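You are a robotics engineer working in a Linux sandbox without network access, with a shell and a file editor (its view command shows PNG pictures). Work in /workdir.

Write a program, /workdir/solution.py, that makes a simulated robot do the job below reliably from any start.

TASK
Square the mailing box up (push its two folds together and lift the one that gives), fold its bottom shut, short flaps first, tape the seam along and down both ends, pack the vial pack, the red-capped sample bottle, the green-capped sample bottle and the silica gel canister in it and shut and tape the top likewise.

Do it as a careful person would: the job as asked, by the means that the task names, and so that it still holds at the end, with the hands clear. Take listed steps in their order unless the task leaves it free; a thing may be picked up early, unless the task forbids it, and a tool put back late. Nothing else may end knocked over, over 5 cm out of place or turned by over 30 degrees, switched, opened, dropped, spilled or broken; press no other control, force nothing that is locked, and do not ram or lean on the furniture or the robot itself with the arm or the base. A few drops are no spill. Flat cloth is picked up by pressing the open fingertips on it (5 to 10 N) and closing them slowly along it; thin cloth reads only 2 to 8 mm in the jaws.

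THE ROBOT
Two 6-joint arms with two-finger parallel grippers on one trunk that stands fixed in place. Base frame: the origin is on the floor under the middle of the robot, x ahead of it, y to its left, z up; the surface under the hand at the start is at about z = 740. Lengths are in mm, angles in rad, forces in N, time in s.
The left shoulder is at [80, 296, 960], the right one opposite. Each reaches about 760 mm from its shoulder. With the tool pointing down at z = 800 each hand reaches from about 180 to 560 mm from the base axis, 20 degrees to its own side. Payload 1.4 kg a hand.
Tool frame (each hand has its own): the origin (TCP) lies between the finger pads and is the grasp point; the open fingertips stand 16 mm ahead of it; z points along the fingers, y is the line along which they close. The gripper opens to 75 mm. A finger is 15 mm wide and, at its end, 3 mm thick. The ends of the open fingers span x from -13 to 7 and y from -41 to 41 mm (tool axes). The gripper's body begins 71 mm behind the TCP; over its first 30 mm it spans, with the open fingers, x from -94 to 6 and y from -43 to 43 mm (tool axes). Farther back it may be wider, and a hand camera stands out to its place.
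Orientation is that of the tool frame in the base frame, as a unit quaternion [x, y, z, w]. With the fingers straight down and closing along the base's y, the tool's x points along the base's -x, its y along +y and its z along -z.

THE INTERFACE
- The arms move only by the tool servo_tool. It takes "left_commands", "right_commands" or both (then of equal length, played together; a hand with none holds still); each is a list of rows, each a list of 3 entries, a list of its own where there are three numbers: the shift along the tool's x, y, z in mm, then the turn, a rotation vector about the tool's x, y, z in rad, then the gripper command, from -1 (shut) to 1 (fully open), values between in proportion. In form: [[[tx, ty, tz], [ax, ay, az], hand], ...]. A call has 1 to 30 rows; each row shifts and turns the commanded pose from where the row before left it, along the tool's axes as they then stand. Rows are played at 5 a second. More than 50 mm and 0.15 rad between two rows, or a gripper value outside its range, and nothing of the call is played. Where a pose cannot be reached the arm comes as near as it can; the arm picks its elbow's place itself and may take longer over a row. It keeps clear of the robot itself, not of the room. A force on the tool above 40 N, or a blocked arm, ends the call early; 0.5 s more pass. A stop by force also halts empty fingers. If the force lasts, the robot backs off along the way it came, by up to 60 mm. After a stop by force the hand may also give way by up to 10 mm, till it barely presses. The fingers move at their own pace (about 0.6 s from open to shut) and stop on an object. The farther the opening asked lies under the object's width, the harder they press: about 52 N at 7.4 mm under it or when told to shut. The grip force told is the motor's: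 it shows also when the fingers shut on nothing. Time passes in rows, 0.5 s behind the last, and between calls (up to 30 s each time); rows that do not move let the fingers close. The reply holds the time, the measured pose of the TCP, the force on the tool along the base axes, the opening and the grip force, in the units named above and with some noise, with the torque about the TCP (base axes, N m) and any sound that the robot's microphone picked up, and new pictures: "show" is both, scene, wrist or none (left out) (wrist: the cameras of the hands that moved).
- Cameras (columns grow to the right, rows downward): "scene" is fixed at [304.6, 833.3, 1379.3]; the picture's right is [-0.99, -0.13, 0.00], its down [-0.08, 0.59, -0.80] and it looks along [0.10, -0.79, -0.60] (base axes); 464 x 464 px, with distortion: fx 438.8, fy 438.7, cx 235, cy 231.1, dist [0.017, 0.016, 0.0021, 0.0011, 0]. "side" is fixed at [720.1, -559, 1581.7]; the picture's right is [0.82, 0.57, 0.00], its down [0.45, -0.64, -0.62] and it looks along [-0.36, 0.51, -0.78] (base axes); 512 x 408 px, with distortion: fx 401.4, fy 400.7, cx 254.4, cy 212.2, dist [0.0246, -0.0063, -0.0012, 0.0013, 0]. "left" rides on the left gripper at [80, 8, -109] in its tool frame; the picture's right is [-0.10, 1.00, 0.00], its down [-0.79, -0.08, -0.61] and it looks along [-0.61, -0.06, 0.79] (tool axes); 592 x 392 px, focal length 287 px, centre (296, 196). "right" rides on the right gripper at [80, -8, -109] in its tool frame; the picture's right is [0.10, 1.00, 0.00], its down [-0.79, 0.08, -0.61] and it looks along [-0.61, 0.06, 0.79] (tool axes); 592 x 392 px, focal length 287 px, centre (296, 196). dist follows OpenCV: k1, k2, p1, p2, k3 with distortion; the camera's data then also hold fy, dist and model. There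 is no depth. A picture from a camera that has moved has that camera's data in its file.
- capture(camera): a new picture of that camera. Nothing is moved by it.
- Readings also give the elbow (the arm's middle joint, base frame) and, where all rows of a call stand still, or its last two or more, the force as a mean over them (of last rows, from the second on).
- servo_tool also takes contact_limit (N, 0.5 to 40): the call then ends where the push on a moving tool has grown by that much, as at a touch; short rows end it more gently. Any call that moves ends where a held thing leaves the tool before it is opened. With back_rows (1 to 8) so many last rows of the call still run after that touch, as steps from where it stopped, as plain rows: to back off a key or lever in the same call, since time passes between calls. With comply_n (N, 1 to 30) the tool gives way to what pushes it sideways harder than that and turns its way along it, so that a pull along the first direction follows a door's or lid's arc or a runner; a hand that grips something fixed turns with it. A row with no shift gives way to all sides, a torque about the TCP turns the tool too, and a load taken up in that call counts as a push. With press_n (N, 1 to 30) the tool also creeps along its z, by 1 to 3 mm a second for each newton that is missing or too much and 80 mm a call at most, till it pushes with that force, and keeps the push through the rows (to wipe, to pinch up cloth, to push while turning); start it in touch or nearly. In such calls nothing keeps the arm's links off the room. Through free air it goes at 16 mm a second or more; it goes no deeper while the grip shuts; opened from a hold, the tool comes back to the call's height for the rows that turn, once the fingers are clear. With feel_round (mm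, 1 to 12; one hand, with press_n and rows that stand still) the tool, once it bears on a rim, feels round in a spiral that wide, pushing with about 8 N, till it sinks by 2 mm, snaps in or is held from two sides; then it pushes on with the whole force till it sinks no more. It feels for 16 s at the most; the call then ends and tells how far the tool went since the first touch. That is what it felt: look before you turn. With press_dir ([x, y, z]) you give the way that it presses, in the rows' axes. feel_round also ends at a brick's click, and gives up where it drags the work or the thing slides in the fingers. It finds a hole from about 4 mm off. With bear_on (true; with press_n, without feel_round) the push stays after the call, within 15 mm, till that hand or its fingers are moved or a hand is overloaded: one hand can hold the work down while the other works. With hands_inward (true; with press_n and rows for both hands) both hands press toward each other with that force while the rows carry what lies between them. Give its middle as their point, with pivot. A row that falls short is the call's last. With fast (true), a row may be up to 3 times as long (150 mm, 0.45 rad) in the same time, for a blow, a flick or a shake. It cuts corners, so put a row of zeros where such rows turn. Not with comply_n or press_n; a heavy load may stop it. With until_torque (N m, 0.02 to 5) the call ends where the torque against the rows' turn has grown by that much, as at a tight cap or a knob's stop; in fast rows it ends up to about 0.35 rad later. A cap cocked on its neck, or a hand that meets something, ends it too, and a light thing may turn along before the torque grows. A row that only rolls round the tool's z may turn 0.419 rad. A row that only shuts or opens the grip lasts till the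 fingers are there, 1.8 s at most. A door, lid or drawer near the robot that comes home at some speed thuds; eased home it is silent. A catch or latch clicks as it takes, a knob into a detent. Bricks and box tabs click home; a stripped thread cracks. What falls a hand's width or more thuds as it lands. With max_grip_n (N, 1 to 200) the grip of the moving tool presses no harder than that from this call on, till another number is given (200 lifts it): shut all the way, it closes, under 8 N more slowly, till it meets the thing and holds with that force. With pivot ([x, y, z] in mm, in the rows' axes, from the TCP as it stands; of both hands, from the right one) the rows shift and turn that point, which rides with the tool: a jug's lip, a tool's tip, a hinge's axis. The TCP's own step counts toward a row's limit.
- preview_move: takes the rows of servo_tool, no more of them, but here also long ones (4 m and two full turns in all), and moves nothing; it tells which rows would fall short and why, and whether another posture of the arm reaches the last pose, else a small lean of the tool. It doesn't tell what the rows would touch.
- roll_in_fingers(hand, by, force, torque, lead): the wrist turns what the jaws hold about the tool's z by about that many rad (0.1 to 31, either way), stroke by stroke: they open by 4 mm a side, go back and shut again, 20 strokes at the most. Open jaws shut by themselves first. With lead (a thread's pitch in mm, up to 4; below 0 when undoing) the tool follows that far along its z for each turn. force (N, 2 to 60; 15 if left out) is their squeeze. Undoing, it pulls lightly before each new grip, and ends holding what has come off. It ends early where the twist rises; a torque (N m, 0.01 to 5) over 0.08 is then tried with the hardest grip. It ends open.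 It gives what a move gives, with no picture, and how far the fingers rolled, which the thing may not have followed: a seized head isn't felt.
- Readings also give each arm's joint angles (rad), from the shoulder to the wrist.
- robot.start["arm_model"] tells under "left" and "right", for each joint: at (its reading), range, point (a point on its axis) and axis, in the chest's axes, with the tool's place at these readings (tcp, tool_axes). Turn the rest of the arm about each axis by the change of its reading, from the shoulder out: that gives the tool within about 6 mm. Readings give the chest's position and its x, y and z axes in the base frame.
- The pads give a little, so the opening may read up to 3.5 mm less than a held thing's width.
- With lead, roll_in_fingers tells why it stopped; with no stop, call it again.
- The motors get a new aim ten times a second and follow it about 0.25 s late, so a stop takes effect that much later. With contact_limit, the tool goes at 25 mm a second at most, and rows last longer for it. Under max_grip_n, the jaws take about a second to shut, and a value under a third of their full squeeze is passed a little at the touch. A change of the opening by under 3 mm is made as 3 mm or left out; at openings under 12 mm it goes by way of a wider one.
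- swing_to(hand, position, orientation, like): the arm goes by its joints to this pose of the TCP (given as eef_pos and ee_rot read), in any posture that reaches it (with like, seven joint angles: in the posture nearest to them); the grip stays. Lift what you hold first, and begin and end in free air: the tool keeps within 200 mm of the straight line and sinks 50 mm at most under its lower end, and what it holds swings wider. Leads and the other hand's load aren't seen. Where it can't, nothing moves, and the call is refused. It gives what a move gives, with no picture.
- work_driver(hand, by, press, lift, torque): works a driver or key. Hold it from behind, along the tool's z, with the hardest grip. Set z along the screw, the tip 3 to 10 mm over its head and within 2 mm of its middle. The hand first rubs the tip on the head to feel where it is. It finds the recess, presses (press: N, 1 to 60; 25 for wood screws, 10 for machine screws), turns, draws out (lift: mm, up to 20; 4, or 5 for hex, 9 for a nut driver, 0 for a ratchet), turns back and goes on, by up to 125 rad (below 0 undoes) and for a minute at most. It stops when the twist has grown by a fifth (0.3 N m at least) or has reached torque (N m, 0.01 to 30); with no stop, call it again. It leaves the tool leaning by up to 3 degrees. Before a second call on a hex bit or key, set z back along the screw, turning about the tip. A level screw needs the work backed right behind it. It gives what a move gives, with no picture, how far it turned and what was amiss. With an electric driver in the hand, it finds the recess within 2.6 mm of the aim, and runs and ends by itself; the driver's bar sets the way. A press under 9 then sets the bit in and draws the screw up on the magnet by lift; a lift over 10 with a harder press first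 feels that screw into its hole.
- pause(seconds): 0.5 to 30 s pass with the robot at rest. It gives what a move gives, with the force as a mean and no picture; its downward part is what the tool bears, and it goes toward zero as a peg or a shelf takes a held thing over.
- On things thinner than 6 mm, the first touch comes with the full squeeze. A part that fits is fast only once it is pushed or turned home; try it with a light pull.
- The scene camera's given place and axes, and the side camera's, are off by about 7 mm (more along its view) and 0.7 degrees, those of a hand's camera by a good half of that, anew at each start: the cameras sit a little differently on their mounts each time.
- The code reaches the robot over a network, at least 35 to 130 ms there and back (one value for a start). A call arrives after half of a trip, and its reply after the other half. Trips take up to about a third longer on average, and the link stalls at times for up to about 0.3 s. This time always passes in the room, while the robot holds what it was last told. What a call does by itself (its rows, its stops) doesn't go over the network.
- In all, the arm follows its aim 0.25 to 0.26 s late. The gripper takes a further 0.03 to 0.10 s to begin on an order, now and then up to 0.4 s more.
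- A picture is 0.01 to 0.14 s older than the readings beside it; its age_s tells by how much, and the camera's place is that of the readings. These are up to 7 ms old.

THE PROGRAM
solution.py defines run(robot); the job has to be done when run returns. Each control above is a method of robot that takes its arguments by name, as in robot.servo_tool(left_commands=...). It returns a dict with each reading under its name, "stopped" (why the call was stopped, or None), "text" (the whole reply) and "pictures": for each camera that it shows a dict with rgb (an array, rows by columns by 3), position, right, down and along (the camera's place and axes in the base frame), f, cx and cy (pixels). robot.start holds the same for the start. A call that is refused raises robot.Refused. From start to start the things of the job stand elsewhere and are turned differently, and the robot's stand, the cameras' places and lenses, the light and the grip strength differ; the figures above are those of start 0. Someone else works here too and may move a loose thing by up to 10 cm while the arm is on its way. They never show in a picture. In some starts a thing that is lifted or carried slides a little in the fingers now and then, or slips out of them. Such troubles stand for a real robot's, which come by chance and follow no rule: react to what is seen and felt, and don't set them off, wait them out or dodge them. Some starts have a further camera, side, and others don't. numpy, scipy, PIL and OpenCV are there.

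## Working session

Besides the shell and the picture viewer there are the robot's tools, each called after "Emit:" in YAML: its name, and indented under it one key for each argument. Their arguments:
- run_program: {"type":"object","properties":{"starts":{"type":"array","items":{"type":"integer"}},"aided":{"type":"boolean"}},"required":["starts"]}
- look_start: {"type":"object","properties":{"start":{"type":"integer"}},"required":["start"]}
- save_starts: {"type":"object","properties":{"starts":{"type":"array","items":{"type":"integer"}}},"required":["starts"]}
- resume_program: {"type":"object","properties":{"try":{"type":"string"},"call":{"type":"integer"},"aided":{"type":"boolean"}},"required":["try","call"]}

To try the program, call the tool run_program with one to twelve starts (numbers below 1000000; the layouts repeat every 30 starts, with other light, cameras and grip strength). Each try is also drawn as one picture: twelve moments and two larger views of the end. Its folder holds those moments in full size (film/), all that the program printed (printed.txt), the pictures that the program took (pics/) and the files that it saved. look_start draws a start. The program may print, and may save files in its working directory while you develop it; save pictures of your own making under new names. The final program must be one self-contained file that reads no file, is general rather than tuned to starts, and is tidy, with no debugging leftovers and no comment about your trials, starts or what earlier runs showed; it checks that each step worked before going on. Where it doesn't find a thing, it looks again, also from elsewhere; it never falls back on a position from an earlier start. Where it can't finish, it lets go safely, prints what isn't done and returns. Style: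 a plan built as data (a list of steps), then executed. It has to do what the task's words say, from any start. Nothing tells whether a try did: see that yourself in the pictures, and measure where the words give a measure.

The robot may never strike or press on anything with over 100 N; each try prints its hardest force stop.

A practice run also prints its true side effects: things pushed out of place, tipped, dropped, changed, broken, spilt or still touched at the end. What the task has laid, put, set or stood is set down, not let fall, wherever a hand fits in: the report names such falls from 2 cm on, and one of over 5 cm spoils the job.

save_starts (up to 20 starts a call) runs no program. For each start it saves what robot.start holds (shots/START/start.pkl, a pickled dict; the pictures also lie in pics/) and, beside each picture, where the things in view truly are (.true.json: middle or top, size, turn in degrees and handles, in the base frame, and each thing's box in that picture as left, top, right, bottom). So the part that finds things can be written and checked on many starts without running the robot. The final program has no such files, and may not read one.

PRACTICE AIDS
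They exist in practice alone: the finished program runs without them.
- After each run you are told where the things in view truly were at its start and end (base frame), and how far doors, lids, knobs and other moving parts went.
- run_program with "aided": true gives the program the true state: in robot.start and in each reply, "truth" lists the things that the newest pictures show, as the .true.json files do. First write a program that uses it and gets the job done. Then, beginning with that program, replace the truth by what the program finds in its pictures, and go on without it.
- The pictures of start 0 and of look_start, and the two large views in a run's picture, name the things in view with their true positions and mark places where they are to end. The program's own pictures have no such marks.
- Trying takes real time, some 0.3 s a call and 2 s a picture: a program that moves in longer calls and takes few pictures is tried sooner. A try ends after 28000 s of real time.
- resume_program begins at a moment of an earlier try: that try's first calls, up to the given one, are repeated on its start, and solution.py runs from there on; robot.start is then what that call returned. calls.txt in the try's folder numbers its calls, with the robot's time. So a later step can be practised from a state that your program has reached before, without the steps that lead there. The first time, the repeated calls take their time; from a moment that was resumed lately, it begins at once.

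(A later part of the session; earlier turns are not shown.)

```bash
cd /workdir; cat src/a_geom.py src/b_arm.py src/c_rig.py
```

```text
"""Set up a mailing box, tape its bottom, pack four things into it, and shut and tape its top.

Lengths are in mm, forces in N and angles in degrees; joint angles alone are in rad. Poses are 4 x 4 matrices.
"""
import re
from collections import namedtuple
from contextlib import suppress
from dataclasses import dataclass, field, replace

import cv2
import numpy as np
from scipy.spatial.transform import Rotation

TABLE = 740.0
HANDS = ("left", "right")
SIDE = {"left": 1, "right": -1}
X, Y, Z = np.eye(3)


class Trouble(Exception):
    """A step did not work."""


# ---------------------------------------------------------------- geometry

def vec(*values):
    return np.array(values, float)


def sin(angle):
    return np.sin(np.radians(angle))


def cos(angle):
    return np.cos(np.radians(angle))


def norm(v):
    return float(np.linalg.norm(v))


def unit(v):
    return v / norm(v)


def cross(a, b):
    return vec(a[1] * b[2] - a[2] * b[1], a[2] * b[0] - a[0] * b[2], a[0] * b[1] - a[1] * b[0])


def heading(angle):
    return vec(cos(angle), sin(angle), 0)


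def azimuth(v):
    return float(np.degrees(np.arctan2(v[1], v[0])))


def wrap(angle, period=360):
    return (angle + period / 2) % period - period / 2


def level(p, z=0.0):
    return vec(p[0], p[1], z)


def turn(axis, angle=1.0):
    """Rotation matrix for the rotation vector axis * angle."""
    size = norm(axis) * angle
    if abs(size) < 1e-9:
        return np.eye(3)
    x, y, z = unit(axis)
    k = np.array([[0, -z, y], [z, 0, -x], [-y, x, 0]])
    return np.eye(3) + sin(size) * k + (1 - cos(size)) * k @ k


def rotvec(rotation):
    return np.degrees(Rotation.from_matrix(rotation).as_rotvec())


def axes(z, x):
    """Rotation whose z axis is z and whose x axis lies as near to x as it can."""
    z = unit(z)
    x = unit(x - z * (x @ z))
    return np.array([x, cross(z, x), z]).T


def pose(place, rotation=np.eye(3)):
    result = np.eye(4)
    result[:3, :3], result[:3, 3] = rotation, place
    return result


def inverse(frame):
    return pose(-frame[:3, :3].T @ frame[:3, 3], frame[:3, :3].T)


def carry(frame, points):
    return points @ frame[:3, :3].T + frame[:3, 3]


def nudge(twist):
    return pose(twist[:3], turn(twist[3:]))


def gap_between(a, b):
    """The shift and the turn, along a's axes, that lead from pose a to pose b."""
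    step = inverse(a) @ b
    return np.r_[step[:3, 3], rotvec(step[:3, :3])]


def shifted(frame, shift):
    return pose(frame[:3, 3] + shift, frame[:3, :3])


def blend(a, b, part):
    return a @ nudge(gap_between(a, b) * part)


def beads(a, b, radius, count):
    """A row of balls (x, y, z, radius) from a to b."""
    return np.c_[np.linspace(a, b, count), np.full(count, radius)]


# ---------------------------------------------------------------- one arm

class Arm:
    """Kinematics of an arm, and the errors that lie between its readings and its true pose."""
    LOW = np.radians([-148, -88, 2, -88, -88, -118])
    HIGH = np.radians([148, 118, 175, 88, 88, 118])
    STIFFNESS = vec(80, 80, 80, 10, 10, 10)
    UPPER, FORE, BEND = 264.0, np.hypot(245, 60), np.arctan2(60, 245)

    def __init__(self, hand):
        self.base = vec(60, 300 * SIDE[hand], 959.8)
        self.errors = np.zeros(12)

    def chain(self, q):
        """The tool's pose, a point on each joint's axis, and those axes."""
        out = vec(np.cos(q[0]), np.sin(q[0]), 0)
        across = cross(Z, out)

        def way(pitch):
            return out * np.cos(pitch) - Z * np.sin(pitch)

        shoulder = self.base + 20 * out
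        elbow = shoulder + self.UPPER * way(q[1] - np.pi / 2)
        slope = q[1] + q[2] - np.pi / 2
        joint = elbow + self.FORE * way(slope - self.BEND)
        ahead, under = way(slope + q[3]), way(slope + q[3] + np.pi / 2)
        wrist = joint + 74 * ahead
        z = ahead * np.cos(q[4]) + across * np.sin(q[4])
        x = under * np.cos(q[5]) + cross(z, under) * np.sin(q[5])
        tool = pose(wrist + 166.3 * z + 44 * x, np.array([x, cross(z, x), z]).T)
        return (tool, np.array([self.base, shoulder, elbow, joint, wrist, wrist]),
                np.array([Z, across, across, across, -under, z]))

    def tool(self, q):
        return self.chain(q)[0]

    def solve(self, tool):
        """Joint angles for a pose, and by how far it lies within reach."""
        x, z = tool[:3, 0], tool[:3, 2]
        wrist = tool[:3, 3] - 166.3 * z - 44 * x - self.base
        swing = np.arctan2(wrist[1], wrist[0])
        out = vec(np.cos(swing), np.sin(swing), 0)
        pitch = np.arctan2(-z[2], z @ out)
        under = -out * np.sin(pitch) - Z * np.cos(pitch)
        far, high = wrist @ out - 20 - 74 * np.cos(pitch), wrist[2] + 74 * np.sin(pitch)
        span, a, b = np.hypot(far, high), self.UPPER, self.FORE
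        lift = np.arctan2(far, high) - np.arccos(np.clip((a * a + span * span - b * b) / (2 * a * span), -1, 1))
        bend = np.arccos(np.clip((span * span - a * a - b * b) / (2 * a * b), -1, 1)) + self.BEND
        yaw = np.arcsin(np.clip(z @ cross(Z, out), -1, 1))
        roll = np.arctan2(cross(under, x) @ z, under @ x)
        return vec(swing, lift, bend, pitch - lift - bend + np.pi / 2, yaw, roll), a + b - span

    def slack(self, tool):
        q, spare = self.solve(tool)
        return np.r_[np.degrees(np.minimum(q - self.LOW, self.HIGH - q)), spare]

    def reachable(self, tool, least=2.5):
        """The nearest pose that keeps a little way from the joints' ends."""
        weights = vec(1, 1, 1, 1.15, 1.15, 1.15)
        for _ in range(25):
            slack = self.slack(tool)
            worst = int(np.argmin(slack))
            if slack[worst] >= least - 0.05:
                break
            slope = vec(*[self.slack(tool @ nudge(e * weights * 0.01))[worst] - slack[worst] for e in np.eye(6)]) / 0.01
            step = slope * (least - slack[worst]) / (slope @ slope + 1e-6)
            tool = tool @ nudge(step * weights * min(1, 15 / (norm(step) + 1e-9)))
        return tool

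    def footing(self, errors):
        return pose(self.base) @ nudge(errors[6:12]) @ pose(-self.base)

    def true_pose(self, reading, errors=None):
        errors = self.errors if errors is None else errors
        q = self.solve(reading)[0]
        return self.footing(errors) @ self.tool(q + np.radians(errors[:6])) @ inverse(self.tool(q)) @ reading

    def order(self, tool, force=np.zeros(3), at=None, torque=np.zeros(3)):
        """The pose to command so that the tool truly stands at `tool` while it exerts that force and torque."""
        tool = inverse(self.footing(self.errors)) @ tool
        q = self.solve(tool)[0]
        plain, points, joint_axes = self.chain(q)
        lever = (tool[:3, 3] if at is None else at) - points
        load = np.cross(joint_axes, lever) @ force / 1000 + joint_axes @ torque
        return self.tool(q + load / self.STIFFNESS - np.radians(self.errors[:6])) @ inverse(plain) @ tool

    def balls(self, tool, width):
        """Balls that cover the arm and its hand."""
        q = self.solve(tool)[0]
        _, shoulder, elbow, joint, wrist, _ = self.chain(q)[1]
        parts = [beads(shoulder, elbow, 55, 7), beads(elbow, joint, 70, 6), beads(joint, wrist, 52, 3),
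                 beads(wrist, carry(tool, vec(-44, 0, -110)), 48, 3),
                 beads(carry(tool, vec(0, 0, -125)), carry(tool, vec(80, 0, -109)), 24, 4)]
        for side in (-1, 1):
            y = side * (width / 2 + 5)
            for a, b, radius in ((vec(-3, y, 8), vec(-10, y, -70), 14), (vec(-15, y, -5), vec(-75, y, -70), 18),
                                 (vec(-75, 30 * side, -88), vec(-10, 30 * side, -88), 30)):
                parts.append(beads(carry(tool, a), carry(tool, b), radius, 5))
        return np.vstack(parts)


# ---------------------------------------------------------------- both arms

NONE = np.zeros(3)
DOWN = np.diag([-1.0, 1.0, -1.0])
SHUT, OPEN = -1.0, 1.0
FELL_SHORT = "out of reach"
Goal = namedtuple("Goal", "tool grip force at torque", defaults=(None, NONE, None, NONE))
Goal.__doc__ = "A true pose of the tool, its grip (None: as it is), and the force that it is to exert at a point."


def opening(width):
    return float(np.clip(width / 37.5 - 1, SHUT, OPEN))


def touching(point, rotation, tip, grip=None, force=NONE):
    """The goal that has the hand's point `tip` at `point`, and pushes there."""
    return Goal(pose(point - rotation @ tip, rotation), grip, force, point)


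def gazing(hand, eye, target, roll=0.0):
    """The goal that has the hand's camera at `eye` and the target in the part of its picture that is free."""
    back = level(vec(60, 300 * SIDE[hand], 0) - eye)
    rotation = axes(target - eye, back + 0.3 * norm(back) * Z) @ turn(Z, roll) @ turn(Y, 17)
    return touching(eye, rotation, vec(80, 8 * SIDE[hand], -109))


class Rig:
    """Moves the arms to true poses, and keeps what the robot last told."""

    def __init__(self, robot):
        self.robot, self.reply, self.heard = robot, robot.start, []
        self.arms = {hand: Arm(hand) for hand in HANDS}
        self.eyes = Eyes(self.arms)
        self.pictures = dict(robot.start["pictures"])
        self.hues = {name: Hue() for name in self.pictures}
        self.fixed = [name for name in ("scene", "side") if name in self.pictures]
        self.mounts = {hand: inverse(self.reading(hand)) @ camera_pose(self.pictures[hand]) for hand in HANDS}
        self.aim = {hand: self.reading(hand) for hand in HANDS}
        self.grip = {hand: opening(self.width(hand)) for hand in HANDS}
        self.adrift, self.held = set(), np.zeros((0, 4))

    def call(self, control, **arguments):
        try:
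            reply = getattr(self.robot, control)(**arguments)
        except self.robot.Refused as reason:
            raise Trouble(f"the robot refused a move ({reason})") from None
        if "left_eef_pos" in reply:
            self.reply = reply
        self.heard += [line for line in reply["text"].split("\n") if line.startswith("heard")]
        return reply

    def reading(self, hand):
        return pose(self.reply[hand + "_eef_pos"], Rotation.from_quat(self.reply[hand + "_ee_rot"]).as_matrix())

    def tool(self, hand):
        return self.arms[hand].true_pose(self.reading(hand))

    def point(self, hand, tip=NONE):
        return carry(self.tool(hand), tip)

    def width(self, hand):
        return self.reply[hand + "_width"]

    def outlook(self, name):
        """The camera's last picture, placed where the camera stands now: it tells what a new one would cover."""
        balls = np.vstack([self.arms[hand].balls(self.tool(hand), self.width(hand)) for hand in HANDS if hand != name] + [self.load()])
        view = View(name, self.pictures[name], self.reading(name) if name in HANDS else None, balls, self.hues[name])
        if name in HANDS:
            view.frame = view.given = view.reading @ self.mounts[name]
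            view.hide_gripper(self.width(name))
        view.frame = self.eyes.camera(view)
        return view

    def view(self, name):
        self.pictures[name] = self.call("capture", camera=name)["pictures"][name]
        if name in HANDS:
            self.mounts[name] = inverse(self.reading(name)) @ camera_pose(self.pictures[name])
        return self.outlook(name)

    def load(self):
        """Balls that cover what the right hand holds."""
        return np.c_[carry(self.tool("right"), self.held[:, :3]), self.held[:, 3]]

    def within_reach(self, hand, tool, least=5):
        """The pose, leant outward about the grasp point as far as the arm needs."""
        axis = unit(cross(level(tool[:3, 3] - self.arms[hand].base), Z))
        poses = [pose(tool[:3, 3], turn(axis, lean) @ tool[:3, :3]) for lean in range(0, 61, 2)]
        return max(poses, key=lambda p: min(self.slack(hand, Goal(p), 4), least))

    def slack(self, hand, goal, reserve=0):
        """How far the goal lies within the arm's limits. A stretched arm reads false forces, so some reach may be kept in reserve."""
        return (self.arms[hand].slack(self.order(hand, goal)) - reserve * np.eye(7)[6]).min()

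    def order(self, hand, goal):
        return self.arms[hand].order(goal.tool, goal.force, goal.at, goal.torque)

    def rows(self, starts, ends, pace, swing):
        """Commanded poses, one dict for each row, that lead the hands from starts to ends, as straight as the arms allow."""
        def line(a, b, pace, swing):
            gaps = [gap_between(a[hand], b[hand]) for hand in b]
            count = int(max(max(norm(gap[:3]) / pace, norm(gap[3:]) / swing) for gap in gaps) + 0.999) or 1
            return [{hand: blend(a[hand], b[hand], (i + 1) / count) for hand in b} for i in range(count)]

        rows = [{hand: self.arms[hand].reachable(row[hand]) for hand in row} for row in line(starts, ends, pace, swing)]
        return [row for a, b in zip([starts] + rows, rows) for row in line(a, b, 49, 8.4)]

    def play(self, paths, pace, swing, hold, **options):
        """paths: for each hand a list of (commanded pose, grip). Returns why the robot stopped early, if it did."""
        now, grips, table = {hand: self.aim[hand] for hand in paths}, dict(self.grip), []
        for i in range(max(map(len, paths.values()))):
            stage = {hand: path[min(i, len(path) - 1)] for hand, path in paths.items()}
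            grips = {hand: grips[hand] if grip is None else grip for hand, (_, grip) in stage.items()}
            table += [(row, grips) for row in self.rows(now, {hand: s[0] for hand, s in stage.items()}, pace, swing)]
            now = table[-1][0]
        table += table[-1:] * hold
        for first in range(0, len(table), 30):
            commands = {hand + "_commands": [] for hand in paths}
            for row, grips in table[first:first + 30]:
                for hand in paths:
                    step = gap_between(self.aim[hand], row[hand])
                    commands[hand + "_commands"].append([step[:3].tolist(), np.radians(step[3:]).tolist(), float(grips[hand])])
                    self.aim[hand], self.grip[hand] = row[hand], grips[hand]
            try:
                reply = self.call("servo_tool", **commands, **options)
            except Trouble:
                self.lose_aim()
                raise
            if reply["stopped"]:
                self.lose_aim()
                return reply["stopped"]
            misses = re.findall(r"short by ([\d.]+) mm and ([\d.]+) rad", reply["text"])
            if misses:
                self.adrift |= set(paths)
            if sum(float(shift) + 100 * float(swing) for shift, swing in misses) > 25:
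                return FELL_SHORT
        return None

    def lose_aim(self):
        self.aim, self.adrift = {hand: self.reading(hand) for hand in HANDS}, set(HANDS)

    def move(self, pace=25, swing=7, hold=0, options=None, **goals):
        """Leads each named hand straight through its goal or list of goals."""
        paths = {hand: [(self.order(hand, goal), goal.grip) for goal in ([path] if isinstance(path, Goal) else path)]
                 for hand, path in goals.items()}
        stopped = self.play(paths, pace, swing, hold, **options or {})
        if stopped:
            raise Trouble(f"a move was cut short ({stopped})")

    def travel(self, pace=40, **goals):
        """Takes each named hand through free air to its goal, turning all joints evenly."""
        paths = {}
        for hand, goal in goals.items():
            arm = self.arms[hand]
            end = arm.reachable(self.order(hand, goal))
            first, last = arm.solve(self.aim[hand])[0], arm.solve(end)[0]
            paths[hand] = [(arm.tool(q), goal.grip) for q in np.linspace(first, last, 7)[1:-1]] + [(end, goal.grip)]
        stopped = self.play(paths, pace, 8.2, 0)
        if stopped not in (None, FELL_SHORT):
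            raise Trouble(f"a move was cut short ({stopped})")
        for hand in sorted(self.adrift & set(goals)):
            self.aim[hand] = end = paths[hand][-1][0]
            self.call("swing_to", hand=hand, position=end[:3, 3].tolist(), like=list(self.reply[hand + "_joint angles"]),
                      orientation=Rotation.from_matrix(end[:3, :3]).as_quat().tolist())
            self.adrift.discard(hand)

    def settle(self, tolerance=2.0, **goals):
        """Moves to the goals in free air and takes out what the joints' friction and sag leave."""
        self.move(pace=15, hold=1, **goals)
        for _ in range(2):
            misses = {hand: gap_between(self.tool(hand), goal.tool) for hand, goal in goals.items()}
            if all(norm(miss[:3]) < tolerance for miss in misses.values()):
                break
            self.play({hand: [(self.aim[hand] @ nudge(np.clip(miss * 0.85, -10, 10)), None)] for hand, miss in misses.items()}, 10, 4, 1)

    def move_on(self, hand, start, end, pace):
        """Moves as from start to end, and keeps what settling has added to the command."""
        stopped = self.play({hand: [(self.aim[hand] @ inverse(start) @ end, None)]}, pace, 4, 1)
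        if stopped:
            raise Trouble(f"a move was cut short ({stopped})")

    def set_grip(self, hand, grip, **options):
        self.play({hand: [(self.aim[hand], grip)]}, 25, 7, 2, **options)

    def pause(self, seconds):
        self.call("pause", seconds=seconds)
```

```bash
cd /workdir; cat src/d_vision.py src/e_things.py
```

```text
# ---------------------------------------------------------------- the box's shape

CARD = 3.5
LONG, SHORT = 240.0, 170.0
WALL_HEIGHTS = vec(101, 94, 101, 94)
FLAP, SLOT = 86.0, 7.0
CUBE = np.array([(a, b, c) for a in (-1, 1) for b in (-1, 1) for c in (-1, 1)], float)


@dataclass(frozen=True)
class Box:
    """Frame in the middle of the tube: x along the long walls, z along the tube.

    The sides count from the long wall at -y through +x. flaps[0] are at -z, flaps[1] at +z; 0 is open, 90 is shut.
    """
    frame: np.ndarray
    shear: float = 90.0
    flaps: np.ndarray = field(default_factory=lambda: np.zeros((2, 4)))

    def changed(self, by):
        """Shifted and turned along the base's axes (6 numbers), sheared (1) and with its flaps moved (8)."""
        frame = pose(self.frame[:3, 3] + by[:3], turn(by[3:6]) @ self.frame[:3, :3])
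        return Box(frame, self.shear + by[6], self.flaps + by[7:].reshape(2, 4))

    @property
    def middle(self):
        return carry(self.frame, vec(SHORT / 2 * cos(self.shear), SHORT / 2 * (sin(self.shear) - 1), 0))

    def corners(self):
        """The eight corners of each of the four walls and the eight flaps."""
        lean = SHORT * heading(self.shear)
        start = vec(-LONG / 2, -SHORT / 2, 0) + np.array([0 * X, LONG * X, LONG * X + lean, lean])
        run = np.roll(start, -1, 0) - start
        length = np.linalg.norm(run, axis=1)[:, None]
        along = run / length
        out = np.c_[along[:, 1], -along[:, 0], np.zeros(4)]
        middle, rise = start + run / 2 + out * CARD / 2, WALL_HEIGHTS[:, None] / 2 * Z
        centres, halves = [middle], [(run / 2, out * CARD / 2, rise)]
        for end, angles in zip((-1, 1), self.flaps[:, :, None]):
            way = end * Z * cos(angles) - out * sin(angles)
            face = out * cos(angles) + end * Z * sin(angles)
            centres.append(middle + end * rise + way * FLAP / 2)
            halves.append((along * (length - SLOT) / 2, face * CARD / 2, way * FLAP / 2))
        halves = np.concatenate([np.stack(h, 1) for h in halves])
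        return carry(self.frame, np.concatenate(centres)[:, None] + CUBE @ halves)


# ---------------------------------------------------------------- pictures

def camera_pose(picture):
    return pose(picture["position"], axes(vec(*picture["along"]), vec(*picture["right"])))


@dataclass
class Hue:
    """The table's colour as one camera shows it, from the picture that had most of the table in it."""
    cells: int = 300
    cool: float = 0.22
    verdant: float = 0.0


class View:
    """One picture. `reading` is the pose read for the hand that carries the camera, if one does."""

    def __init__(self, name, picture, reading, balls, hue):
        self.name, self.reading, self.balls, self.hue, self.rgb = name, reading, balls, hue, picture["rgb"]
        self.focal = vec(picture["f"], picture.get("fy") or picture["f"])
        self.centre = vec(picture["cx"], picture["cy"])
        self.dist = np.zeros(5) if picture.get("dist") is None else np.array(picture["dist"], float)
        self.given = self.frame = camera_pose(picture)
        self.masks = None
        self.size = vec(*self.rgb.shape[1::-1])
        self.colour = cv2.GaussianBlur(self.rgb.astype(np.float32), (0, 0), 0.7)
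        red, green, blue = np.moveaxis(self.colour + 6, 2, 0)
        self.warmth = red - blue
        warm = (red > 1.3 * blue) & (red > green) | (red > 258) & (blue < 220)
        self.tan = (warm & (red < 2.1 * green) & (green > 1.08 * blue)).astype(np.float32)
        self.free = np.ones(self.rgb.shape[:2], np.float32)

    def tape(self):
        red, green, blue = np.moveaxis(self.colour + 6, 2, 0)
        return ((red > 1.7 * blue) & (green > blue) & (red > 1.1 * green)).astype(np.float32)

    def hide_gripper(self, width):
        finger = np.array([(7, -2, 18), (-14, -2, 18), (7, 6, 18), (-14, 6, 18),
                           (7, -2, -71), (-96, -2, -71), (7, 30, -71), (-96, 30, -71)], float)
        parts = [(finger + Y * width / 2) * vec(1, side, 1) for side in (-1, 1)]
        for part in parts + [vec(-44, 0, -100) + CUBE * vec(54, 55, 34)]:
            pixels = self.project(carry(self.reading, part))
            cv2.fillConvexPoly(self.free, cv2.convexHull(pixels.astype(np.int32)), 0)
        self.free = cv2.erode(self.free, np.ones((21, 21), np.uint8))

    def project(self, points, frame=None):
        frame = self.frame if frame is None else frame
        local = (points - frame[:3, 3]) @ frame[:3, :3]
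        flat = np.clip(local[..., :2] / np.maximum(local[..., 2:], 1), -6, 6)
        x, y = flat[..., 0], flat[..., 1]
        k1, k2, p1, p2, k3 = self.dist
        r = np.minimum(x * x + y * y, 1.5)
        bent = np.stack([x * k + 2 * p1 * x * y + p2 * (r + 2 * x * x), y * k + p1 * (r + 2 * y * y) + 2 * p2 * x * y], -1)
        return bent * self.focal + self.centre - 0.5

    @staticmethod
    def sample(image, pixels):
        pixels = pixels.astype(np.float32)
        values = cv2.remap(image, np.atleast_2d(pixels[..., 0]), np.atleast_2d(pixels[..., 1]), cv2.INTER_LINEAR)
        return values.reshape(pixels.shape[:-1] + image.shape[2:])

    def sees(self, points):
        """Which of the points lie in the picture and are not behind an arm."""
        pixels = self.project(points)
        seen = (self.sample(self.free, pixels) > 0.99) & (pixels > 4).all(-1) & (pixels < self.size - 5).all(-1)
        rays = points - self.frame[:3, 3]
        reach = np.linalg.norm(rays, axis=-1, keepdims=True)
        centres = self.balls[:, :3] - self.frame[:3, 3]
        depth = rays / reach @ centres.T
        near = (centres ** 2).sum(1) - depth ** 2 < self.balls[:, 3] ** 2
        return seen & ~(near & (depth > 0) & (depth < reach + 40)).any(-1)

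    def silhouette(self, corners):
        """The mask that convex solids cover, and each solid's outline as a ring of corner numbers."""
        mask, rings = np.zeros(self.rgb.shape[:2], np.uint8), []
        for solid in self.project(corners).astype(np.float32):
            ring = cv2.convexHull(solid, returnPoints=False)[:, 0]
            cv2.fillConvexPoly(mask, np.round(solid[ring] * 8).astype(np.int32), 1, shift=3)
            rings.append(ring)
        return mask, rings

    def rim(self, corners):
        """Points on the solids' common outline, as weights of all their corners; their normals; their edges."""
        mask, rings = self.silhouette(corners)
        flat, count = corners.reshape(-1, 3), corners.shape[1]
        pixels = self.project(flat)
        mixes, normals, edges = [], [], []
        for solid, ring in enumerate(rings):
            ring = ring + solid * count
            for a, b in zip(ring, np.roll(ring, -1)):
                run = pixels[b] - pixels[a]
                if norm(run) < 10:
                    continue
                number = int(min(24, norm(run) / 4))
                mix = np.zeros((number, len(flat)))
                mix[:, b] = (np.arange(number) + 1) / (number + 1)
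                mix[:, a] = 1 - mix[:, b]
                mixes.append(mix)
                normals += [vec(run[1], -run[0]) / norm(run)] * number
                edges += [len(mixes)] * number
        if not mixes:
            return np.zeros((0, len(flat))), np.zeros((0, 2)), np.zeros(0, int)
        mixes, normals, edges = np.vstack(mixes), np.array(normals), np.array(edges)
        outside = self.project(mixes @ flat)[:, None] + normals[:, None] * vec(2.2, 3.5, 5)[:, None]
        keep = (self.sample(mask.astype(np.float32), outside).max(1) < 0.3) & self.sees(mixes @ flat)
        return mixes[keep], normals[keep], edges[keep]

    def find_edges(self, pixels, normals, reach):
        """How far along each normal the card ends; nan where it does not."""
        steps = np.arange(-reach - 3, reach + 4.0)
        line = pixels[:, None] + normals[:, None] * steps[:, None]
        warmth, tan, free = (self.sample(image, line) for image in (self.warmth, self.tan, self.free))
        drop = warmth[:, :-2] - warmth[:, 2:]
        before, peak, after = drop[:, 1:-3], drop[:, 2:-2], drop[:, 3:-1]
        inside = np.maximum(tan[:, :-6], tan[:, 1:-5]) > 0.5
        fits = (peak >= before) & (peak > after) & (peak > 6) & inside & (tan[:, 6:] < 0.5) & (free[:, 6:] > 0.99)
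        score = fits * np.sqrt(np.abs(peak)) / (1 + (2 * steps[3:-3] / reach) ** 2)
        rows, best = np.arange(len(pixels)), score.argmax(1)
        a, b, c = before[rows, best], peak[rows, best], after[rows, best]
        return np.where(fits[rows, best], steps[3:-3][best] + (c - a) / (2 * (2 * b - a - c) + 1e-6), np.nan)


Fit = namedtuple("Fit", "box share counts doubt errors spread")
Fit.__doc__ = "The fitted box, the share of its outline that was found, each view's (found, visible) points, and the spreads."


class Eyes:
    """Fits the box's outline to pictures, and with it the errors of both arms and of all cameras."""
    SLOTS = {"left": slice(0, 18), "right": slice(18, 36), "scene": slice(36, 42), "side": slice(42, 48)}
    ARM_SPREAD = [1.5, 2, 2, 2.5, 2.5, 1.5] + [8, 6, 5, 0.8, 0.8, 0.3] + [3, 3, 3, 0.35, 0.35, 0.35]
    CAMERA_SPREAD = [7, 7, 12, 0.7, 0.7, 0.7]
    WOBBLE = vec(0.6, 0.6, 0.6, 0.12, 0.12, 0.12)

    def __init__(self, arms):
        self.arms = arms
        self.errors = np.zeros(48)
        self.spread = np.diag(vec(*self.ARM_SPREAD * 2, *self.CAMERA_SPREAD * 2) ** 2)

    def camera(self, view, errors=None):
        """Where a view's camera truly stood."""
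        own = self.errors[self.SLOTS[view.name]] if errors is None else errors
        if view.reading is None:
            return view.given @ nudge(own)
        return self.arms[view.name].true_pose(view.reading, own) @ inverse(view.reading) @ view.given @ nudge(own[12:])

    def sensitivity(self, view):
        own = self.errors[self.SLOTS[view.name]]
        base = self.camera(view, own)
        return np.array([gap_between(base, self.camera(view, own + e * 0.01)) for e in np.eye(len(own))]).T / 0.01

    def fit(self, views, box, loose, reaches=(24, 16, 10, 6, 4, 3)):
        free, known = np.flatnonzero(loose), len(self.errors)
        first = known + len(free)
        prior = np.zeros((first + 6 * len(views),) * 2)
        prior[:known, :known] = np.linalg.inv(self.spread)
        prior[known:, known:] = np.diag(np.r_[loose[free], np.tile(self.WOBBLE, len(views))] ** -2.0)
        state, change = np.zeros(len(prior)), np.zeros(15)
        slopes = [self.sensitivity(view) for view in views]
        for reach in np.repeat(reaches, 2):
            corners = box.changed(change).corners()
            moved = [box.changed(change + e * 0.01).corners().reshape(-1, 3) for e in np.eye(15)[free]]
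            normal, pull, counts = prior.copy(), -prior @ state, np.zeros((len(views), 2))
            for number, view in enumerate(views):
                slot, own = self.SLOTS[view.name], slice(first + 6 * number, first + 6 * number + 6)
                view.frame = self.camera(view, self.errors[slot] + state[slot]) @ nudge(state[own])
                mixes, normals, edges = view.rim(corners)
                if len(mixes) < 8:
                    continue
                points = mixes @ corners.reshape(-1, 3)
                pixels = view.project(points)
                offsets = view.find_edges(pixels, normals, reach)
                weights = np.nan_to_num((1 + (offsets / (0.4 * reach)) ** 2) ** -2.0)
                counts[number] = (np.abs(offsets) < 2).sum(), len(offsets)
                weights /= (np.bincount(edges)[edges] / 2 + 2) * (0.15 * reach) ** 2
                others = [view.project(points, view.frame @ nudge(e * 0.01)) for e in np.eye(6)]
                others += [view.project(mixes @ c) for c in moved]
                rates = ((np.array(others) - pixels) * normals).sum(-1).T / 0.01
                rows = np.zeros((len(pixels), len(prior)))
                rows[:, own], rows[:, slot], rows[:, known:first] = rates[:, :6], rates[:, :6] @ slopes[number], rates[:, 6:]
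                normal += rows.T @ (rows * weights[:, None])
                pull += rows.T @ (weights * np.nan_to_num(offsets))
            state += np.linalg.solve(normal, pull)
            change[free] = state[known:first]
        doubt, others = np.zeros(15), np.r_[:known, first:len(prior)]
        doubt[free] = np.sqrt(np.diag(np.linalg.inv(normal))[known:first])
        spread = np.linalg.inv(normal[np.ix_(others, others)])
        return Fit(box.changed(change), counts[:, 0].sum() / max(counts[:, 1].sum(), 40), counts, doubt,
                   self.errors + state[:known], spread[:known, :known])

    def learn(self, fit):
        self.errors, self.spread = fit.errors, fit.spread
        for hand, arm in self.arms.items():
            arm.errors = self.errors[self.SLOTS[hand]][:12]


def looseness(shift=0.0, yaw=0.0, shear=0.0, lower=(0, 0, 0, 0), upper=(0, 0, 0, 0), tilt=0.0):
    """How far each of the box's 15 numbers may be from what is expected."""
    return vec(shift, shift, 3 * tilt, tilt, tilt, yaw, shear, *lower, *upper)


def flat_box(centre, angle):
    """The flat box with the given middle; `angle` points to the fold that gives."""
    along = heading(angle)
    return Box(pose(level(centre, TABLE + CARD + SHORT / 2) - along * SHORT / 2, axes(cross(along, Z), along)), 2.2)


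def upright_box(centre, angle, flaps):
    """The box standing on its lower flaps, open or shut; `angle` is the azimuth of its length."""
    height = WALL_HEIGHTS[0] / 2 + (2 if flaps[0, 0] > 45 else FLAP)
    return Box(pose(level(centre, TABLE + height), turn(Z, angle)), 90.0, flaps)


def upright(box):
    return box.frame[2, 2] > 0.5


class Chart:
    """A grid of 5 mm cells on the table, onto which pictures are laid."""
    CELL = 5.0
    XY = np.stack(np.meshgrid(np.arange(0, 900, CELL), np.arange(-800, 800, CELL), indexing="ij"), -1)

    @classmethod
    def lay(cls, view, image, height):
        """The image's values on the cells at that height, and which of the cells the view sees."""
        points = np.dstack([cls.XY, np.full(cls.XY.shape[:2], height)])
        return view.sample(image, view.project(points)), view.sees(points[::2, ::2]).repeat(2, 0).repeat(2, 1)

    @classmethod
    def distance(cls, place):
        return np.linalg.norm(cls.XY - place[:2], axis=-1)


def spot_flat_box(views):
    """Roughly where the flat box lies: the tan patch that best matches its outline."""
    layers = [Chart.lay(view, view.tan, TABLE + 10) for view in views]
    evidence = sum((2 * tan - 1) * seen for tan, seen in layers) / np.maximum(sum(seen for _, seen in layers), 1)
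    offsets = np.stack(np.meshgrid(*[np.arange(-280, 281, Chart.CELL)] * 2, indexing="ij"), -1)
    best = (0, None)
    for angle in range(-180, 0, 5):
        beyond = (np.abs(offsets @ turn(Z, angle)[:2, :2]) - vec(205, 136)).max(-1)
        scores = cv2.filter2D(evidence, -1, np.select([beyond < 0, beyond < 30], [1.0, -1.0]), borderType=cv2.BORDER_CONSTANT)
        cell = np.unravel_index(scores.argmax(), scores.shape)
        if scores[cell] > best[0]:
            best = (scores[cell], flat_box(Chart.XY[cell], angle))
    if best[0] < 2000:
        raise Trouble("the flat box is not in sight")
    return best[1]


def flat_place(box):
    """The middle of the flat box, and the azimuth of the fold that gives."""
    return level(box.frame[:3, 3] + box.frame[:3, 0] * SHORT / 2, TABLE), azimuth(box.frame[:3, 0])


def right_way_round(views, box):
    """The slots between the upper flaps lie off the middle, away from the fold that gives."""
    centre, angle = flat_place(box)
    grid = np.stack(np.meshgrid(np.arange(-52, -17.0), np.r_[-125:-60:5, 65:130:5], [11.0], indexing="ij"), -1)[:, :, 0]

    def slot_darkness(way):
        points, darkness = carry(pose(centre, turn(Z, way)), grid), []
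        for view in views:
            seen = view.sees(points).all(0)
            if seen.sum() > 5:
                profile = view.sample(view.colour[..., 0], view.project(points))[:, seen].mean(1)
                darkness.append(1 - profile.min() / np.median(profile))
        return np.mean(darkness or [0])

    return flat_box(centre, max((angle, angle + 180), key=slot_darkness))


# ---------------------------------------------------------------- the loose things

def disc(*radii):
    return np.array([r * heading(a + r) for r in radii for a in range(0, 360, 20)])


def oblong(x0, x1, y0, y1):
    """Points round a rectangle."""
    xs, ys = np.linspace(x0, x1, 14), np.linspace(y0, y1, 5)
    return np.array([(x, y, 0) for x in xs for y in (y0, y1)] + [(x, y, 0) for x in (x0, x1) for y in ys])


Mark = namedtuple("Mark", "colour inside outside")
Mark.__doc__ = "Points on a thing that have a colour as seen from above, and points round them that have not."


@dataclass(frozen=True)
class Kind:
    """A thing as it rests on the table. Its first mark is a patch of that radius at that height.

    The fingers hold it at the height `held_at`; on its way down the hand checks its place from the heights in `looks`.
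    """
    name: str
    height: float
    radius: float
    held_at: float
    width: float
    marks: tuple
    period: float = 0.0
    looks: tuple = (75, 36)


def bottle(colour):
    return Kind(f"{colour}-capped sample bottle", 70, 13, 69, 27, (Mark(colour, disc(5, 11), disc(16, 22)),))


def on_its_side(kind):
    """A bottle that has fallen over: the cap at the origin, and the body toward -x, where it hides the table."""
    marks = (Mark(kind.marks[0].colour, oblong(-3, 3, -9, 9), oblong(-15, 15, -21, 21)),
             Mark("table", oblong(-80, 22, -33, 33), oblong(-58, -22, -7, 7)))
    return replace(kind, height=21, radius=9, held_at=23, width=38, marks=marks, period=360, looks=())


VIALS = Kind("vial pack", 38, 19, 33, 45, (Mark("white", np.vstack([oblong(-36, 36, -15, 18), oblong(-30, 30, -12, 2)]),
                                                np.vstack([oblong(-42, 42, -21, 24), oblong(-50, 50, -28, 31)])),), 180)
RED, GREEN = bottle("red"), bottle("green")
CANISTER = Kind("silica gel canister", 42, 22, 35, 44, (Mark("white", disc(10, 20), disc(25, 33)),))
GUN = Kind("tape gun", 54, 37, 29, 22, (Mark("blue", np.vstack([disc(20, 34), oblong(-180, -72, -32, -17) - 8 * Z]),
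                                             np.vstack([disc(41, 48), oblong(-200, -58, -39, -10) - 8 * Z])),), 360, (130,))
ITEMS = (VIALS, RED, GREEN, CANISTER)
FALLEN = {kind.name: on_its_side(kind) for kind in (RED, GREEN)}


def colours(view):
    """Masks of the colours that tell the things apart, judged against the table's own blue and its brightness near by."""
    red, green, blue = np.moveaxis(view.colour + 6, 2, 0)
    cool, verdant = np.log(blue / red), np.log(green / np.sqrt(red * blue))
    laid, seen = Chart.lay(view, np.dstack([cool, verdant, green]), TABLE)
    laid = laid[seen & (laid[..., 0] > -0.03) & (np.abs(Chart.XY - vec(470, 0)) < vec(140, 480)).all(-1)]
    hue, light = view.hue, np.median(laid[:, 2]) if len(laid) > 300 else 110
    if len(laid) > hue.cells:
        hue.cells, (hue.cool, hue.verdant) = len(laid), np.median(laid[:, :2], 0)
    cool, verdant = cool - hue.cool, verdant - hue.verdant
    glaring = np.minimum(red, blue) > 228
    table = ((np.abs(cool + 0.01) < 0.16) * (np.abs(verdant) < 0.09) * ~glaring * view.free).astype(np.float32)
    near = (cv2.blur(green * table, (101, 101)) + 0.02 * light) / (cv2.blur(table, (101, 101)) + 0.02)
    masks = {"red": (red > 1.45 * green) & (green ** 3 < red * blue ** 2),
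             "green": verdant > 0.33,
             "white": glaring | (np.abs(cool + 0.35) < 0.17) & (green > 0.9 * np.minimum(light, near)) & (red < 1.2 * green) & (green < 1.15 * red),
             "blue": (cool > 0.24) & (blue > green),
             "table": table}
    return {name: mask.astype(np.float32) for name, mask in masks.items()}


def colour_mask(view, name):
    view.masks = view.masks or colours(view)
    return view.masks[name]


def match(mark, height, views, places):
    """How well the mark fits the pictures at each place (x, y, angle): 1 at best."""
    points = np.vstack([mark.inside, mark.outside])
    c, s = cos(places[:, 2:]), sin(places[:, 2:])
    world = np.stack([places[:, :1] + c * points[:, 0] - s * points[:, 1], places[:, 1:2] + s * points[:, 0] + c * points[:, 1],
                      np.broadcast_to(points[:, 2] + height, (len(places), len(points)))], -1)
    total, count = np.zeros(world.shape[:2]), np.full(world.shape[:2], 1e-6)
    for view in views:
        middle = world[len(world) // 2].mean(0)
        if view.sees(middle + disc(0, 25)).mean() > 0.3:
            pixels, ray = view.project(world), view.frame[:3, 3] - middle
            weight = view.sample(view.free, pixels) * unit(ray)[2] ** 2 / norm(ray)
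            total, count = total + weight * view.sample(colour_mask(view, mark.colour), pixels), count + weight
    share = np.where(count > 1e-4, total / count, 0.5)
    return share[:, :len(mark.inside)].mean(1) - share[:, len(mark.inside):].mean(1)


def refine(kind, views, near, turns=(0,)):
    """The best fit of the thing close to a pose, and the pose that has it."""
    place = vec(*near[:2, 3], azimuth(near[:3, 0]))
    for step, turns in ((4, turns), (2, np.arange(-6, 7, 1.5)), (1, np.arange(-2, 2.1, 0.5))):
        shifts = np.arange(-3, 4) * step
        places = place + np.stack(np.meshgrid(shifts, shifts, turns if kind.period else [0]), -1).reshape(-1, 3)
        fits = np.mean([match(mark, near[2, 3] + kind.height, views, places) for mark in kind.marks], 0)
        place = places[fits > fits.max() - 0.01].mean(0) if step < 4 else places[fits.argmax()]
    return fits.max(), pose(level(place, near[2, 3]), turn(Z, place[2]))


def spot(kind, views, region, ground=TABLE):
    """The best fit of a thing in that region of the chart, and its pose: None if the views do not show it."""
    evidence, count = 0, 0.3
    for view in views:
        mask, seen = Chart.lay(view, colour_mask(view, kind.marks[0].colour), ground + kind.height)
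        evidence, count = evidence + mask * seen, count + seen
    offsets = np.hypot(*np.mgrid[-12:13, -12:13]) * Chart.CELL
    core, ring = offsets < kind.radius, (offsets > kind.radius + 6) & (offsets < kind.radius + 22)
    scores = cv2.filter2D(evidence / count, -1, core / core.sum() - ring / ring.sum()) * region
    fits = [(0.5, None)]
    while len(fits) < 6 and scores.max() > 0.15:
        point = level(Chart.XY[np.unravel_index(scores.argmax(), scores.shape)], ground)
        scores[Chart.distance(point) < 30] = 0
        fits.append(refine(kind, views, pose(point), np.arange(-kind.period / 2, kind.period / 2 + 1, 5)))
    return max((fit for fit in fits if fit[1] is None or region[Chart.distance(fit[1][:3, 3]) < 8].any()), key=lambda fit: fit[0])


def best_form(forms, views, region, ground=TABLE):
    """The form of a thing that fits the views best, and its pose."""
    (_, place), form = max(((spot(form, views, region, ground), form) for form in forms), key=lambda found: found[0][0])
    return form, place


def bare_table(views):
    """The cells of the chart where the pictures show the table top. Its colour beyond its straight edges is floor."""
    votes, count = 0, 0.1
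    for view in views:
        mask, seen = Chart.lay(view, colour_mask(view, "table"), TABLE)
        votes, count = votes + mask * seen, count + seen

    def edge(angle, least):
        """How sharply the colour ends in that direction from the table's middle, and the cells short of that line."""
        out = np.maximum(((Chart.XY - vec(550, 0)) @ heading(angle)[:2] - least) / Chart.CELL, 0).astype(int)
        totals = np.bincount(out.ravel(), (votes / count).ravel() ** 4, 10)[1:]
        steps = totals[:-4] - totals[4:]
        return steps.max(), out <= steps.argmax() + 2

    front = max(range(120, 241), key=lambda angle: edge(angle, 100)[0])
    within = edge(front, 100)[1] & edge(front - 90, 380)[1] & edge(front + 90, 380)[1]
    return (cv2.medianBlur((votes > 0.34 * count + 0.07).astype(np.uint8), 5) > 0) & within


def hull(cells):
    outline = cv2.convexHull(cv2.findNonZero(cells.astype(np.uint8)))
    return cv2.fillConvexPoly(np.zeros(cells.shape, np.uint8), outline, 1) > 0
```

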